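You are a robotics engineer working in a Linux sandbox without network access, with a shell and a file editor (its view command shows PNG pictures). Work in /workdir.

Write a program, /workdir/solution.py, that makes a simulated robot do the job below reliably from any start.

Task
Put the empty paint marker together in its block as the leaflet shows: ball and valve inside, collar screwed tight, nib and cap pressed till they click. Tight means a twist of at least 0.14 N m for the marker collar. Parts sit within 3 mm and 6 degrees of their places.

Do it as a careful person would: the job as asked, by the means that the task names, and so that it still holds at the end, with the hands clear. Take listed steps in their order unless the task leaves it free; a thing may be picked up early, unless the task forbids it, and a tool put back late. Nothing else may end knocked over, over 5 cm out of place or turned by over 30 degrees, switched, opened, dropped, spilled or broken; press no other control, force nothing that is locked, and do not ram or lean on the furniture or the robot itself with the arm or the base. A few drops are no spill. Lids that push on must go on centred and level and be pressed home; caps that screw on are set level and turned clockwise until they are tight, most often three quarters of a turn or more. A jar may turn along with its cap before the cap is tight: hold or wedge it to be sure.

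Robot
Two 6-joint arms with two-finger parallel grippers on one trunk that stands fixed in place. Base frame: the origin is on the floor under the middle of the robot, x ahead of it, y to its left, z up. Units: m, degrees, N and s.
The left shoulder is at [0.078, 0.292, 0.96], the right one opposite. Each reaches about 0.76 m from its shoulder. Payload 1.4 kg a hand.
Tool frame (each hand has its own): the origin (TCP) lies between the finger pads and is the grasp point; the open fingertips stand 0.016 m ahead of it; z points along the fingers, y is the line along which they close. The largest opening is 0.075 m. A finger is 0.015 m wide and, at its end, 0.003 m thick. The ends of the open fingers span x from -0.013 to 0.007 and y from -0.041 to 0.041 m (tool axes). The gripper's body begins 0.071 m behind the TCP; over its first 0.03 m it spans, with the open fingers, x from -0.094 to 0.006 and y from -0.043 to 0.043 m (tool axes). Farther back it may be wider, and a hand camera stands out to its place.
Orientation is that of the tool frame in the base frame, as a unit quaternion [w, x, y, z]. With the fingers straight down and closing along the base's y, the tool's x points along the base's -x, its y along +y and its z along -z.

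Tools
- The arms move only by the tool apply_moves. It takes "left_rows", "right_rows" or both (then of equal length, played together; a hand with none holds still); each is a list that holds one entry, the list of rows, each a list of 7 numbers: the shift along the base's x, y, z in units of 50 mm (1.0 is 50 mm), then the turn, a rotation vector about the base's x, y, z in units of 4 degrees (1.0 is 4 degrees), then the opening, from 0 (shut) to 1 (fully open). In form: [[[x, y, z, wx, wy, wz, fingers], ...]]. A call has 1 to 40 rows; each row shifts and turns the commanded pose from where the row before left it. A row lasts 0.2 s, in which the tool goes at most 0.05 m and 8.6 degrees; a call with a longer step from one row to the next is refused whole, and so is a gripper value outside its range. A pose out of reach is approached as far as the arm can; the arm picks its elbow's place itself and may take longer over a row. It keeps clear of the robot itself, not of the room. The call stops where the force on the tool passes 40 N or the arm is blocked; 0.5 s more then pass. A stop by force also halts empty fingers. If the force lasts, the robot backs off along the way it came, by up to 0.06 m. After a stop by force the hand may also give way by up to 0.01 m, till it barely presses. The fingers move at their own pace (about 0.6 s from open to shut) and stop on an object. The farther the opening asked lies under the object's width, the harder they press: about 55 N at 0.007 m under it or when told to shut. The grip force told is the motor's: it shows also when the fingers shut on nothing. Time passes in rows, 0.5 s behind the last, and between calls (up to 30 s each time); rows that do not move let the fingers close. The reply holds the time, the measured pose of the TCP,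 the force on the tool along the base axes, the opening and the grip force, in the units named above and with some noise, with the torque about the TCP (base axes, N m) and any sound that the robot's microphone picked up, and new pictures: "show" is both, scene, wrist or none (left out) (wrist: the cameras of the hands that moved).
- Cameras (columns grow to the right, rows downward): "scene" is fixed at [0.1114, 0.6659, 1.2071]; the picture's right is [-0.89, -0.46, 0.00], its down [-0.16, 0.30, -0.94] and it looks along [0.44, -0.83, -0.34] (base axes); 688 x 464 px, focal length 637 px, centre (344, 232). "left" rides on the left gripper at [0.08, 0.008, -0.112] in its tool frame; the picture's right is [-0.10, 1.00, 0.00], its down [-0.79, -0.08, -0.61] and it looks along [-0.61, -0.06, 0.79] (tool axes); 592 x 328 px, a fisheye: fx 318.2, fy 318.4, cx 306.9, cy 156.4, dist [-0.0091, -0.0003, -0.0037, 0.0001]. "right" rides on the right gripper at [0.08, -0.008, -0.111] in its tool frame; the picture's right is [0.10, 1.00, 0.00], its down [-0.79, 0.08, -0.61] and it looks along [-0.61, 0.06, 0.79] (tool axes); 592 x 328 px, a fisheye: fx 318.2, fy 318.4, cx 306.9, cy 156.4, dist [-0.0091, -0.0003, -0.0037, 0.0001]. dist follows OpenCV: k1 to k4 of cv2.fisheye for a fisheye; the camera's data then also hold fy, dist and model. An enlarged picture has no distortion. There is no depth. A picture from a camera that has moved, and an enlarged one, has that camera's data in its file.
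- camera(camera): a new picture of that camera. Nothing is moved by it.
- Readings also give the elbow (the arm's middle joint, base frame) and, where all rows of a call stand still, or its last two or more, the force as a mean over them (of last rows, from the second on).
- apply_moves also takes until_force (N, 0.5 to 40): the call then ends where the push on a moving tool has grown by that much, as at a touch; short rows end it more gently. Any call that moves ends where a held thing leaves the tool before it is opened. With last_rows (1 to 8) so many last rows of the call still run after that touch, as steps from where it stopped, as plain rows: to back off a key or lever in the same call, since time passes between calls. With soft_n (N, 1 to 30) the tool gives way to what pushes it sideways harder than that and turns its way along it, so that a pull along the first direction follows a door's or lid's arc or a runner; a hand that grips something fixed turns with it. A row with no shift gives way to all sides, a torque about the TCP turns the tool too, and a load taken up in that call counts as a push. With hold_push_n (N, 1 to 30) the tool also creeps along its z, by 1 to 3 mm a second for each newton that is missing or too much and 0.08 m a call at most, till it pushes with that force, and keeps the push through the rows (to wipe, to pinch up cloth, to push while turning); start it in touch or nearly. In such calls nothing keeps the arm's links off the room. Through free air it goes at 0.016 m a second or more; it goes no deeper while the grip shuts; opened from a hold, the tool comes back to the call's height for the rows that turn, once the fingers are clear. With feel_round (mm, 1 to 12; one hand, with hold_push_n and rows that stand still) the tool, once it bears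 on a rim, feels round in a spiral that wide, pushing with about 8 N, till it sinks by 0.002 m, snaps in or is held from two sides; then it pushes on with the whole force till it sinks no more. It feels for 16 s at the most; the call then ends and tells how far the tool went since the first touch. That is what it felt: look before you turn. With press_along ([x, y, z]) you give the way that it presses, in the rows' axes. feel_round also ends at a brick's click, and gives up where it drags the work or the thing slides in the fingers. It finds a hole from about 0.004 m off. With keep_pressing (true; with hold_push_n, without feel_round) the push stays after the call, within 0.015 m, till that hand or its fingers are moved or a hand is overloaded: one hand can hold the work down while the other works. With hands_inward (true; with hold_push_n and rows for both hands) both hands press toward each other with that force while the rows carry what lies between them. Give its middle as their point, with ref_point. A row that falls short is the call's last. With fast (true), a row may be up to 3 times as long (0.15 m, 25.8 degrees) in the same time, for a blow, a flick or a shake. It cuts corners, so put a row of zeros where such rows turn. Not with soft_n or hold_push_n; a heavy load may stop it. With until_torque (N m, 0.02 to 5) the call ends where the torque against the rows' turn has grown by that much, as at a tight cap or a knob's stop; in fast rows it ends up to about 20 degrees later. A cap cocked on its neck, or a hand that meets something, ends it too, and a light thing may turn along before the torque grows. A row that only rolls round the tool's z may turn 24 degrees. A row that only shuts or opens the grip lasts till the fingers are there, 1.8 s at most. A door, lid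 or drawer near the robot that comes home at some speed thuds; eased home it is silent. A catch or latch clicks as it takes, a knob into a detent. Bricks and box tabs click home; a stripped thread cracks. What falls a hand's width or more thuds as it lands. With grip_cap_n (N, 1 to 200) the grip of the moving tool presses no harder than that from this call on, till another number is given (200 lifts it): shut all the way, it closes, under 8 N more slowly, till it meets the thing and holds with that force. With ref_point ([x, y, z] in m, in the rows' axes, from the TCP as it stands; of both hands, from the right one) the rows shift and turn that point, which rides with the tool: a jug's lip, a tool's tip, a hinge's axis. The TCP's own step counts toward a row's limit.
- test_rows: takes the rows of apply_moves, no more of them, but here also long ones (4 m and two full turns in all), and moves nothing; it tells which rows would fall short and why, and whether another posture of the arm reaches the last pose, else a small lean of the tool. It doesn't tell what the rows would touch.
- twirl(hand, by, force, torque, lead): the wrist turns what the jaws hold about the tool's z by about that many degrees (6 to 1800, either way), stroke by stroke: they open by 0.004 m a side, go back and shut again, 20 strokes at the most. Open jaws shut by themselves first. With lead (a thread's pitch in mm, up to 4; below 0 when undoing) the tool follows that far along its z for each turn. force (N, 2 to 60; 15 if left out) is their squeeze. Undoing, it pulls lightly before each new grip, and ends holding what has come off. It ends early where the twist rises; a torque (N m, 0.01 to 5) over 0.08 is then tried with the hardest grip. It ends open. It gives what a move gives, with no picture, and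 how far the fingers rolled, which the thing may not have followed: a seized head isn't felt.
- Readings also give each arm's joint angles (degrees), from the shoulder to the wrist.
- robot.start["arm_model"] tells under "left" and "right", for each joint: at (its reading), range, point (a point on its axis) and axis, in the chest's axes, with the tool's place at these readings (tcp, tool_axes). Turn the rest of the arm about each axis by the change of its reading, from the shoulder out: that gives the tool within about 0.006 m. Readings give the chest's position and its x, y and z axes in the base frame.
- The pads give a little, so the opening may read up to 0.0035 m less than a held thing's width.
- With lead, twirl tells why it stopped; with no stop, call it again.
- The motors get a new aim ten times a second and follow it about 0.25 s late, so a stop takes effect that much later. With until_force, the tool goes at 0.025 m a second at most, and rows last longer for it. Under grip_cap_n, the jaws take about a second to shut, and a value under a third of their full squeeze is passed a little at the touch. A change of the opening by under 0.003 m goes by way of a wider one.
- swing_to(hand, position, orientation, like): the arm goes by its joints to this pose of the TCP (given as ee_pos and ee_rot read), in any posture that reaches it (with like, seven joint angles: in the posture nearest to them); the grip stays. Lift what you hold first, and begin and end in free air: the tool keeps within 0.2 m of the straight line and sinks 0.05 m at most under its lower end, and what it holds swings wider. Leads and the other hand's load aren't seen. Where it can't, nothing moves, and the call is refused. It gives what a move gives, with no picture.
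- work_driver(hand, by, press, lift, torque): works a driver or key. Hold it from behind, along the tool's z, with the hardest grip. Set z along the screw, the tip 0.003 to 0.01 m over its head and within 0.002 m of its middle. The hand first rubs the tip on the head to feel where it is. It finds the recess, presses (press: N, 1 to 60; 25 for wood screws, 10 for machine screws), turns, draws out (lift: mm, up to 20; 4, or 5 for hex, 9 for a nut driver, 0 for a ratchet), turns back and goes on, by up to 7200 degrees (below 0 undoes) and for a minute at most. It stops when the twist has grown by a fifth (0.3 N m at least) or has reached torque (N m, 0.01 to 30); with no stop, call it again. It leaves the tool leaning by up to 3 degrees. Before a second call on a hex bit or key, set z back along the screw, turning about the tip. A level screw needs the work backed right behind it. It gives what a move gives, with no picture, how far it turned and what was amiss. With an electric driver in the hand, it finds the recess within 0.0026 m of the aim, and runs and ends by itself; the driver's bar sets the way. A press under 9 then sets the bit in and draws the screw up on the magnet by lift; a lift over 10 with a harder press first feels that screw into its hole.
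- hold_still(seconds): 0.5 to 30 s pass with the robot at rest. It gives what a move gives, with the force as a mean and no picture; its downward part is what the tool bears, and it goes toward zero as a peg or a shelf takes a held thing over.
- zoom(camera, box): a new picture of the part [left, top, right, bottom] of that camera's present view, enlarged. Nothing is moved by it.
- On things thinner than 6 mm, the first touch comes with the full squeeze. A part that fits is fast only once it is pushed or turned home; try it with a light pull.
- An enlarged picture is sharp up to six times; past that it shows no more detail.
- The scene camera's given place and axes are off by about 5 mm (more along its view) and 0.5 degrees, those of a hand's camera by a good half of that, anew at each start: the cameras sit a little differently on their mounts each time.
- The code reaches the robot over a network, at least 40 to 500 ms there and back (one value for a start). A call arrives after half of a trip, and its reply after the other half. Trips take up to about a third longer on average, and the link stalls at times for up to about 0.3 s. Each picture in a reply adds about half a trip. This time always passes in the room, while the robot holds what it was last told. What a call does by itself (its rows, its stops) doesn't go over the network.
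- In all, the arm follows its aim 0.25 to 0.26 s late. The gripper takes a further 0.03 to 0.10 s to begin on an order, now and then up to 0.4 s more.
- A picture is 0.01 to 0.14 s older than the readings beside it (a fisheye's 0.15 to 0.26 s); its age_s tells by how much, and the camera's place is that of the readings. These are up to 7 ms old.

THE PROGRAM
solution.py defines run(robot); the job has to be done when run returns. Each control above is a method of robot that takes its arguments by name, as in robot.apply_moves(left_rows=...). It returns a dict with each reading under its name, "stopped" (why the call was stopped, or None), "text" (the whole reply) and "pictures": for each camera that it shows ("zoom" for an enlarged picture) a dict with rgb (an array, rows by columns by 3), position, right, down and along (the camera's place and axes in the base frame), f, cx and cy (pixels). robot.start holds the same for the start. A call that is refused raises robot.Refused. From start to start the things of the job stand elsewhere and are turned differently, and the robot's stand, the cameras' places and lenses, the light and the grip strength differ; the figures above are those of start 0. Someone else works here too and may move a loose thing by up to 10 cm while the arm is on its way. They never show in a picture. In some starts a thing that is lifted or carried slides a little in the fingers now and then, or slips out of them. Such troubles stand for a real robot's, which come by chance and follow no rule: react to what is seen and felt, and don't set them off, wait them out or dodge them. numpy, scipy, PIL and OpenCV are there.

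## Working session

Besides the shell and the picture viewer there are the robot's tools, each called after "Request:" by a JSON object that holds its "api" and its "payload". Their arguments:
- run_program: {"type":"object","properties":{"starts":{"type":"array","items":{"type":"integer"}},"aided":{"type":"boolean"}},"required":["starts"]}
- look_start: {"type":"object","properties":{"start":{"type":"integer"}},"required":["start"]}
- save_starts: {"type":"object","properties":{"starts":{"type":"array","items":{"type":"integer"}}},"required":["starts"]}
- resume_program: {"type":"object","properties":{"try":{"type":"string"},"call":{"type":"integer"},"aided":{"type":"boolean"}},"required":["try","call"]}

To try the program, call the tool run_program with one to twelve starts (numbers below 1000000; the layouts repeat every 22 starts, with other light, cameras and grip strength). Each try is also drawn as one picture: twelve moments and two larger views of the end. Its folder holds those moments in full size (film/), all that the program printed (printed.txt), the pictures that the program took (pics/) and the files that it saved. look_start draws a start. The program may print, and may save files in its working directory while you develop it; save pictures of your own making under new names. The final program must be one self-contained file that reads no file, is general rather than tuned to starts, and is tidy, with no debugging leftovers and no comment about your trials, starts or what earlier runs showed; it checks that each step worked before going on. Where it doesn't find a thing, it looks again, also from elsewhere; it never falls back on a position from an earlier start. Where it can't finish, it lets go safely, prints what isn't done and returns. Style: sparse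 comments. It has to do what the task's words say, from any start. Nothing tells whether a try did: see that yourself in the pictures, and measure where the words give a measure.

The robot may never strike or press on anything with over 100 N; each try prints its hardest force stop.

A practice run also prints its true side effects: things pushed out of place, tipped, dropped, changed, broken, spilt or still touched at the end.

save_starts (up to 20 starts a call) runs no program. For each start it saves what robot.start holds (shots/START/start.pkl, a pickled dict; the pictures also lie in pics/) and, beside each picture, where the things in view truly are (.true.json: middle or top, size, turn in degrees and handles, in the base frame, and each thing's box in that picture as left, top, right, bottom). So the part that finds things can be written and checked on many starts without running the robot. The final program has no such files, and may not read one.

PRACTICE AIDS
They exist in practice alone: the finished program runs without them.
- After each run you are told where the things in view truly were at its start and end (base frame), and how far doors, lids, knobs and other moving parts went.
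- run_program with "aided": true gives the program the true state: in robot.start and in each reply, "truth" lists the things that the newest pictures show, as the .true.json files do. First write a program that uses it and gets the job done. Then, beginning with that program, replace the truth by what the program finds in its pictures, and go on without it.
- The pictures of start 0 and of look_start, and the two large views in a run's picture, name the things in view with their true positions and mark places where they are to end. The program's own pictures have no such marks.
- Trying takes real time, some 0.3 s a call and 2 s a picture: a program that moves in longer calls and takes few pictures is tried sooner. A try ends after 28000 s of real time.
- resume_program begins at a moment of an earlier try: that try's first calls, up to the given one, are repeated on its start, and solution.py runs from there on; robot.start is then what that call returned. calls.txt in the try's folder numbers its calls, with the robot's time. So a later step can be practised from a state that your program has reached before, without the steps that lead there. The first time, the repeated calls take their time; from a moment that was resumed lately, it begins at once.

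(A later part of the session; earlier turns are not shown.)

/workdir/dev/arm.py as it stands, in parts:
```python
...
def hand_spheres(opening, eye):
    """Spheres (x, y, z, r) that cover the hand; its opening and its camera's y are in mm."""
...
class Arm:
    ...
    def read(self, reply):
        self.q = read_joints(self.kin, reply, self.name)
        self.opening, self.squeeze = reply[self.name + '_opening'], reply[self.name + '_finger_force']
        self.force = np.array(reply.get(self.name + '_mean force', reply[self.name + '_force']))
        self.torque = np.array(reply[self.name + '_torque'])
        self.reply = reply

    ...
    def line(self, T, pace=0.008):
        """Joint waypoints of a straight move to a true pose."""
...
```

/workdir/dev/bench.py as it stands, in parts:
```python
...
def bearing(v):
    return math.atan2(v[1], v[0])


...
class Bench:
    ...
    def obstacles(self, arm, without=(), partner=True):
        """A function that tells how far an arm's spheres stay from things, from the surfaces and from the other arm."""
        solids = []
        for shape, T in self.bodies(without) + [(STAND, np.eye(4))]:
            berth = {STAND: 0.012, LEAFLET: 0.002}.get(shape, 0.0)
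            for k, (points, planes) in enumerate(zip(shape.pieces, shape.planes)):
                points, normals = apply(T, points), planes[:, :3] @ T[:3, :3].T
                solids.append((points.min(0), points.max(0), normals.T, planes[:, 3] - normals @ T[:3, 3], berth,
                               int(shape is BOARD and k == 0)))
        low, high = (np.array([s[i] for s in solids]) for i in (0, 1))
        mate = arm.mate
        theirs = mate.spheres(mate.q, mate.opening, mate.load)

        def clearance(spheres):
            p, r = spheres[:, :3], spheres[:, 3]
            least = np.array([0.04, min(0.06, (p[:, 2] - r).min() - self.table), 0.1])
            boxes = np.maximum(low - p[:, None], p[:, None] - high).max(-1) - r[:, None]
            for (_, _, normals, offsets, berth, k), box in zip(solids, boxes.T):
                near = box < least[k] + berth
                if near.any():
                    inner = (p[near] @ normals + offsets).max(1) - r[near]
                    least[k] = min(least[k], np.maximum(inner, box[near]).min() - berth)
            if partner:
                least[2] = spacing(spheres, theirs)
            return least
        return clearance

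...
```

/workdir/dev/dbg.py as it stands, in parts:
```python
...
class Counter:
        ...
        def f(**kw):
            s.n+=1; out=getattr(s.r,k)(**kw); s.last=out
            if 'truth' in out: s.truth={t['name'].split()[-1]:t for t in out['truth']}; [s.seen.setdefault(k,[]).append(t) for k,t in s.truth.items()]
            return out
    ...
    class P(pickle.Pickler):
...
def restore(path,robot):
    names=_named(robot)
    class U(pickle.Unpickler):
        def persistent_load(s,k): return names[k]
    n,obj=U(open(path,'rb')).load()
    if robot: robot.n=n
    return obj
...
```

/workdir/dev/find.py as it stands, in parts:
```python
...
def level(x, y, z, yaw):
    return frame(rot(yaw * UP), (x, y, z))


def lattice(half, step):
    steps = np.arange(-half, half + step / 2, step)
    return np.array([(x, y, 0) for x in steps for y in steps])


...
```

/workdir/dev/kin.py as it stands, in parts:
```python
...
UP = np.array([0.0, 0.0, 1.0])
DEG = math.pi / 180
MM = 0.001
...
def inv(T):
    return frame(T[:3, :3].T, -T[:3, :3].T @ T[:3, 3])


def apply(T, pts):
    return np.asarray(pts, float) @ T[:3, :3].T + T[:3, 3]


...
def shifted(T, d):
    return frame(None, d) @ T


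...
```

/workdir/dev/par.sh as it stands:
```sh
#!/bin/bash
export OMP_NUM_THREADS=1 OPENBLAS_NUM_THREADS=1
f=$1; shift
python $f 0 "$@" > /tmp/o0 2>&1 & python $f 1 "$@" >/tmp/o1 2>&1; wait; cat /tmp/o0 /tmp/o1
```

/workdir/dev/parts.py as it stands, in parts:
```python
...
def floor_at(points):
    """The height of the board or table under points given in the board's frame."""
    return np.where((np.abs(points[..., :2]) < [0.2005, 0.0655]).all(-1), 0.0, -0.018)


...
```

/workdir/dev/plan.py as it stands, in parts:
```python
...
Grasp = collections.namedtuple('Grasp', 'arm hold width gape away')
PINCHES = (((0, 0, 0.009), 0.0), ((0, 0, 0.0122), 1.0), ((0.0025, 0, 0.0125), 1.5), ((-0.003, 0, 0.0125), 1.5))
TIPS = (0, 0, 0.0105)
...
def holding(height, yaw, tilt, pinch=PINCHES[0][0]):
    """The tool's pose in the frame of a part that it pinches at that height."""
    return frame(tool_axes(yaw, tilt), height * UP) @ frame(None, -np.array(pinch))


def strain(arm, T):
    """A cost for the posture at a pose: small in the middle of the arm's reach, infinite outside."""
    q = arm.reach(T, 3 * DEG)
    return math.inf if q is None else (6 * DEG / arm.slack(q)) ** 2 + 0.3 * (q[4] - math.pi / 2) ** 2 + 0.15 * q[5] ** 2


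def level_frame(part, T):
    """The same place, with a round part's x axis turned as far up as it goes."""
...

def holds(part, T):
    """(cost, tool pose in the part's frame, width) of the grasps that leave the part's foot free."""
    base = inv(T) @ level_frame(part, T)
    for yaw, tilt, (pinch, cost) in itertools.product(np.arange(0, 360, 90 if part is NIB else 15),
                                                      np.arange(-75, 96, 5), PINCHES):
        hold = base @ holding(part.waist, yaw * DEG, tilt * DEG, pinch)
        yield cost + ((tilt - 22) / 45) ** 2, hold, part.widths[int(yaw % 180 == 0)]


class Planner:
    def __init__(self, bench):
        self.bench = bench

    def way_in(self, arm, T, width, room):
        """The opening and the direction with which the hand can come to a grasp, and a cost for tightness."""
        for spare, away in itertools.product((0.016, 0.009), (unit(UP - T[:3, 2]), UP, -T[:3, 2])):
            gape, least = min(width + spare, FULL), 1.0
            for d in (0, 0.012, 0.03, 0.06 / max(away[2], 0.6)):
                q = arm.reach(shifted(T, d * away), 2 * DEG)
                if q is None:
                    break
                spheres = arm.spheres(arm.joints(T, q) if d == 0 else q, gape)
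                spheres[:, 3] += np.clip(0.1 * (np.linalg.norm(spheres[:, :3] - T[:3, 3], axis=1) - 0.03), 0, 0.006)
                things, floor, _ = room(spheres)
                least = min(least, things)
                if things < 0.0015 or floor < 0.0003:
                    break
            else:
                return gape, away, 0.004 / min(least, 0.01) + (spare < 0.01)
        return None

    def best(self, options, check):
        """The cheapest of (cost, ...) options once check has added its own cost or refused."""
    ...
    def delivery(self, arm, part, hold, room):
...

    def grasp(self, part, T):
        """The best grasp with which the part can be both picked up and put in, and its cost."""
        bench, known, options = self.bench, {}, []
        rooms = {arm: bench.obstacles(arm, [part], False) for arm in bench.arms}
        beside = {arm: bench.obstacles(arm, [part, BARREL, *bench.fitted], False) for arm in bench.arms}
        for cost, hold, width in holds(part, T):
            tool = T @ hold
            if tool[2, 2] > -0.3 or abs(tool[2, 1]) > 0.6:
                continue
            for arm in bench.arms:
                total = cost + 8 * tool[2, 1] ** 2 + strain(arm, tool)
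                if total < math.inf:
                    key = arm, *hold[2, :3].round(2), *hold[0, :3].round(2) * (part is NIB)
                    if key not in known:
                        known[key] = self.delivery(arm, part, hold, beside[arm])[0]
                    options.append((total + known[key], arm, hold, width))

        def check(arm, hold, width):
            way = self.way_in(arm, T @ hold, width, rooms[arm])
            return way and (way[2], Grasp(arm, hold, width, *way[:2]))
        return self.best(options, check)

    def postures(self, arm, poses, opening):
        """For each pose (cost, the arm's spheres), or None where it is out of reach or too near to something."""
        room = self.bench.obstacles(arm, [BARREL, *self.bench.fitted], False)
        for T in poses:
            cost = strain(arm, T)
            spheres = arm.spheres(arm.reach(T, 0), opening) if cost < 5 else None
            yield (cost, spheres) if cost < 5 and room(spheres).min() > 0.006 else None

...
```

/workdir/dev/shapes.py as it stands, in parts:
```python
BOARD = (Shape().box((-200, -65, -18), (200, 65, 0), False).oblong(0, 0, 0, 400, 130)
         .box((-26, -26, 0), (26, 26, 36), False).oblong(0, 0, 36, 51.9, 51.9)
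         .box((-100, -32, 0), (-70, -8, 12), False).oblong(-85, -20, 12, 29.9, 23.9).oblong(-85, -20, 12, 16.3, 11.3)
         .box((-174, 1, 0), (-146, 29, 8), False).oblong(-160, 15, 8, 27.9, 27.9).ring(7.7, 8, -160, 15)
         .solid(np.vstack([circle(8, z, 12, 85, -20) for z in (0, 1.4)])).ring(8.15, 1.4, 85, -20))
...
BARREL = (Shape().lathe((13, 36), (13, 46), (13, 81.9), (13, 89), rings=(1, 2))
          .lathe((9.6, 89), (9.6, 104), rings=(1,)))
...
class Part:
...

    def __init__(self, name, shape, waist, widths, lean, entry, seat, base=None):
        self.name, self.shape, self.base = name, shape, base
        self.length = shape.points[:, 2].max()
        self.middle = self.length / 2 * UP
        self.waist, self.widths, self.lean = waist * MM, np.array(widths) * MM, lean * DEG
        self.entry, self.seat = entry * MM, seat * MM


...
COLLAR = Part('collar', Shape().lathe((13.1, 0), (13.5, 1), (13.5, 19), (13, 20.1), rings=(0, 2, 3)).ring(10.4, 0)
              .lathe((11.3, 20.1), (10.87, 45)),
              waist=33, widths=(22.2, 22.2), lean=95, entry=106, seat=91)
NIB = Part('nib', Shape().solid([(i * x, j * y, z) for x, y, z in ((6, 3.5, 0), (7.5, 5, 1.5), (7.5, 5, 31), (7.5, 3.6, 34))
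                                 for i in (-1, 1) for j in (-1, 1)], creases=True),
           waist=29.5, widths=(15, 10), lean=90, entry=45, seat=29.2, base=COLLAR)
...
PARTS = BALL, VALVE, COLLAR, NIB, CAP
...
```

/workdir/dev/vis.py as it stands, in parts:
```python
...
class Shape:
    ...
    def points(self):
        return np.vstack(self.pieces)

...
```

```bash
cd /workdir && grep -h REPLY runs/0{16,19,20,21,22,23}*/log.txt | sort | uniq | head -20; grep -h "heard" runs/023*/log.txt | head -5; grep -rn "heard" dev/*.py | head
```

```text
REPLY 615.0 ['heard: snap']
REPLY 620.7 ['heard: snap']
REPLY 622.7 ['heard: snap']
REPLY 639.1 ['heard: thud']
REPLY 734.1 ['heard: snap']
REPLY 615.0 ['heard: snap']
["left joints allow a turn about the tool's z of", 'chest position', 'chest axes', 'heard', 'truth', 'pictures']
REPLY 734.1 ['heard: snap']
["left joints allow a turn about the tool's z of", 'chest position', 'chest axes', 'heard', 'truth', 'pictures']
dev/arm.py:38:        self.heard = []
dev/e12.py:9:        if st or 'heard' in a.reply['text']: say(list(a.reply.keys())[-6:]); break
```

```bash
cd /workdir && python - <<'E'
s=open('dev/plan.py').read()
a=s.index("def holds(part, T):")
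b=s.index("class Planner:")
s=s[:a]+'''def holds(part, T):
    """(cost, tool pose in the part's frame) of the grasps that leave the part's foot free."""
    base = inv(T) @ level_frame(part, T)
    for yaw, tilt, (pinch, cost) in itertools.product(range(0, 360, 90 if part is NIB else 15), range(-75, 96, 5), PINCHES):
        yield cost + ((tilt - 22) / 45) ** 2, base @ holding(part.waist, yaw * DEG, tilt * DEG, pinch)


def handles(part, T):
    """The same for the grasps that only serve to carry it elsewhere."""
    lying = abs(T[2, 2]) < 0.9
    ahead = bearing(T[:3, 2 * lying])
    heights = part.length / 2, part.waist, part.length / 5
    for yaw, skew, tilt, (pinch, cost) in itertools.product(range(0, 360, 90), (0, -10, 10), range(-40, 60, 6), PINCHES):
        endwise = lying and yaw % 180 > 0
        for height in heights[:1] if endwise else heights[part is COLLAR:]:
            tool = shifted(holding(0, ahead + (yaw + skew) * DEG, tilt * DEG, pinch), apply(T, height * UP))
            yield cost + 3 * endwise + abs(skew) / 5, inv(T) @ tool


def girth(part, hold):
    """How wide the part is between the pads."""
    height = apply(hold, TIPS)[2]
    near = [p for p in part.shape.pieces if p[:, 2].min() - 0.006 < height < p[:, 2].max() + 0.006 or abs(hold[2, 1]) > 0.7]
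    return float(np.ptp(np.vstack(near) @ hold[:3, 1]))


'''+s[b:]
s=s.replace("itertools.product((0.016, 0.009), (unit","itertools.product((0.016, 0.01, 0.006), (unit")
s=s.replace("0.004 / min(least, 0.01) + (spare < 0.01)","0.004 / min(least, 0.01) + (0.016 / spare - 1) * 1.5")
a=s.index("    def grasp(self, part, T):")
b=s.index("    def postures(")
s=s[:a]+'''    def usable(self, T, candidates):
        """Those grasps, for either arm, in which the hand points down and stays above the table."""
        hand = hand_spheres(30, 0)
        for cost, hold in candidates:
            tool = T @ hold
            if tool[2, 2] < -0.3 and abs(tool[2, 1]) < 0.6 and (apply(tool, hand[:, :3])[:, 2] - hand[:, 3]).min() > self.bench.table:
                yield from ((cost + 8 * tool[2, 1] ** 2, arm, hold) for arm in self.bench.arms)

    def deliverable(self, part, T):
        """The grasps on a part that rests like this with which it could be put in."""
        bench, known, options = self.bench, {}, []
        beside = {arm: bench.obstacles(arm, [part, BARREL, *bench.fitted], False) for arm in bench.arms}
        for cost, arm, hold in self.usable(T, holds(part, T)):
            key = arm, *hold[2, :3].round(2), *hold[0, :3].round(2) * (part is NIB)
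            if key not in known:
                known[key] = self.delivery(arm, part, hold, beside[arm])[0]
            if known[key] < math.inf:
                options.append((cost + known[key], arm, hold))
        return options

    def choose(self, part, T, options):
        """The cost of the best grasp among the options that the hand can get to, and that grasp."""
        rooms = {arm: self.bench.obstacles(arm, [part], False) for arm in self.bench.arms}

        def check(arm, hold):
            width = girth(part, hold)
            way = self.way_in(arm, T @ hold, width, rooms[arm])
            return way and (way[2], Grasp(arm, hold, width, *way[:2]))
        return self.best([(cost + strain(arm, T @ hold), arm, hold) for cost, arm, hold in options], check)

    def free_spots(self, part):
        bench = self.bench
        room = bench.obstacles(bench.arms[0], [part], False)
        for x, y in itertools.product(np.arange(0.28, 0.5, 0.04), np.arange(-0.24, 0.25, 0.04)):
            floor = floor_at(apply(inv(bench.board), lattice(0.035, 0.035) + (x, y, 0))) + bench.board[2, 3]
            if np.ptp(floor) == 0 and room(np.array([[x, y, floor[0], 0.03]]))[0] > 0.025:
                yield np.array([x, y, floor[0]])

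    def detour(self, part, T, onward):
        """A grasp and a new place for a part, from which one of the onward grasps is easy, and the cost of that one."""
        carries = list(self.usable(T, handles(part, T)))
        anchor = np.r_[apply(T, part.middle)[:2], apply(T, part.shape.points)[:, 2].min()]
        places = [level(*spot, yaw * DEG) @ shifted(T, -anchor) for spot in self.free_spots(part) for yaw in range(0, 360, 20)]
        likely = sorted(onward, key=lambda o: o[0])[:20]
        firsts = [self.choose(part, T, [c for c in carries if c[1] is arm]) for arm in self.bench.arms]
        for _, grasp in sorted(firsts, key=lambda f: f[0]):
            def check(place):
                cost, landing = self.choose(part, place, [(0, grasp.arm, grasp.hold)])
                return landing and (self.choose(part, place, likely)[0] * 0.01, (grasp, place, landing))
            options = [(strain(grasp.arm, place @ grasp.hold), place) for place in places] if grasp and likely else []
            options = [(0.5 * cost + min(c + strain(arm, place @ hold) for c, arm, hold in likely), place)
                       for cost, place in options if cost < math.inf]
            plan = self.best(options, check)[1]
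            if plan:
                return plan
        return None

'''+s[b:]
open('dev/plan.py','w').write(s)

s=open('dev/bench.py').read()
s=s.replace('''                solids.append((points.min(0), points.max(0), normals.T, planes[:, 3] - normals @ T[:3, 3], berth,
                               int(shape is BOARD and k == 0)))
''','''                slab = int(shape is BOARD and k == 0)
                margin = np.array([0.0015, 0.0015, 0]) * slab
                offsets = planes[:, 3] - normals @ T[:3, 3] - np.abs(planes[:, :3]) @ margin
                solids.append((points.min(0) - margin, points.max(0) + margin, normals.T, offsets, berth, slab))
''')
open('dev/bench.py','w').write(s)
s=open('dev/shapes.py').read()
import re
s=re.sub(r", widths=\([^)]*\)","",s)
s=s.replace("waist, widths, lean","waist, lean").replace("self.waist, self.widths, self.lean = waist * MM, np.array(widths) * MM, lean * DEG","self.waist, self.lean = waist * MM, lean * DEG")
open('dev/shapes.py','w').write(s)
E
cat > dev/t15.py <<'E'
exec(open('/workdir/dev/t5.py').read())
dv.trace=lambda k,*a: 0
def desc(g): return f"{g.arm.name[0]}{math.degrees(math.atan2(-g.hold[2,0],-g.hold[2,2])):4.0f}" if g else '-----'
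for s in (range(int(sys.argv[1]),22,2) if len(sys.argv)<3 else list(map(int,sys.argv[2:]))[int(sys.argv[1])::2]):
    b=restore(f'/tmp/w/ck_L{s}.pkl',None); P=Planner(b); line=[]; t=time.time()
    for p in PARTS:
        T=b.places[p]; on=P.deliverable(p,T); c,g=P.choose(p,T,on)
        if c>4: line.append(f"{p.name[:3]}{'L' if T[2,2]<.5 else ' '} {c:4.1f} "+desc(g))
        if c>7:
            d=P.detour(p,T,on)
            if not d: line.append(f'NO DETOUR {len(on)}')
            else:
                c,g=P.choose(p,d[1],on); line.append(f'[{desc(d[0])} w{d[0].width*1000:.0f} g{d[0].gape*1000:.0f} to {d[1][:3,3]} {c:.1f} {desc(g)}]')
        b.places.pop(p); b.fitted[p]=level(0,0,p.seat+(.091 if p.base else 0),s*.7)
    print(f'{s:2}',' '.join(line),int(time.time()-t))
E
dev/par.sh dev/t15.py | sort -n
```

```text
 0  5
 1  14
 2 colL  inf ----- [r 140 w27 g43 to [0.34 0.18 0.74] 2.0 l  65] 8
 3 nibL  inf ----- [l -10 w34 g50 to [ 0.33 -0.1   0.75] 2.9 r  60] 86
 4 colL  4.6 l -45 8
 5 colL  inf ----- [r -99 w23 g39 to [0.29 0.06 0.76] 2.9 l  70] nibL  4.3 r  60 capL  4.7 l -45 20
 6  17
 7  3
 8 colL  inf ----- [r-130 w47 g63 to [ 0.26 -0.03  0.75] 2.2 r  70] 61
 9 valL  8.8 r -65 [r -92 w19 g35 to [0.28 0.06 0.74] 1.8 l  55] capL  inf ----- [r-112 w28 g44 to [ 0.29 -0.06  0.75] 3.5 r  85] 46
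10  14
11  5
12 colL  6.3 r  85 nibL  7.0 l  80 13
13 colL  inf ----- [l -99 w23 g39 to [ 0.29 -0.1   0.75] 4.2 l -45] 21
14  15
15 colL  4.1 r -45 3
16  3
17 nib   inf ----- [r  44 w15 g31 to [0.28 0.04 0.74] 1.1 l  30] 41
18  22
19  11
20 capL  4.9 l -55 10
21 colL  inf ----- [r 138 w27 g43 to [ 0.31 -0.18  0.75] 2.6 r  80] 14
```

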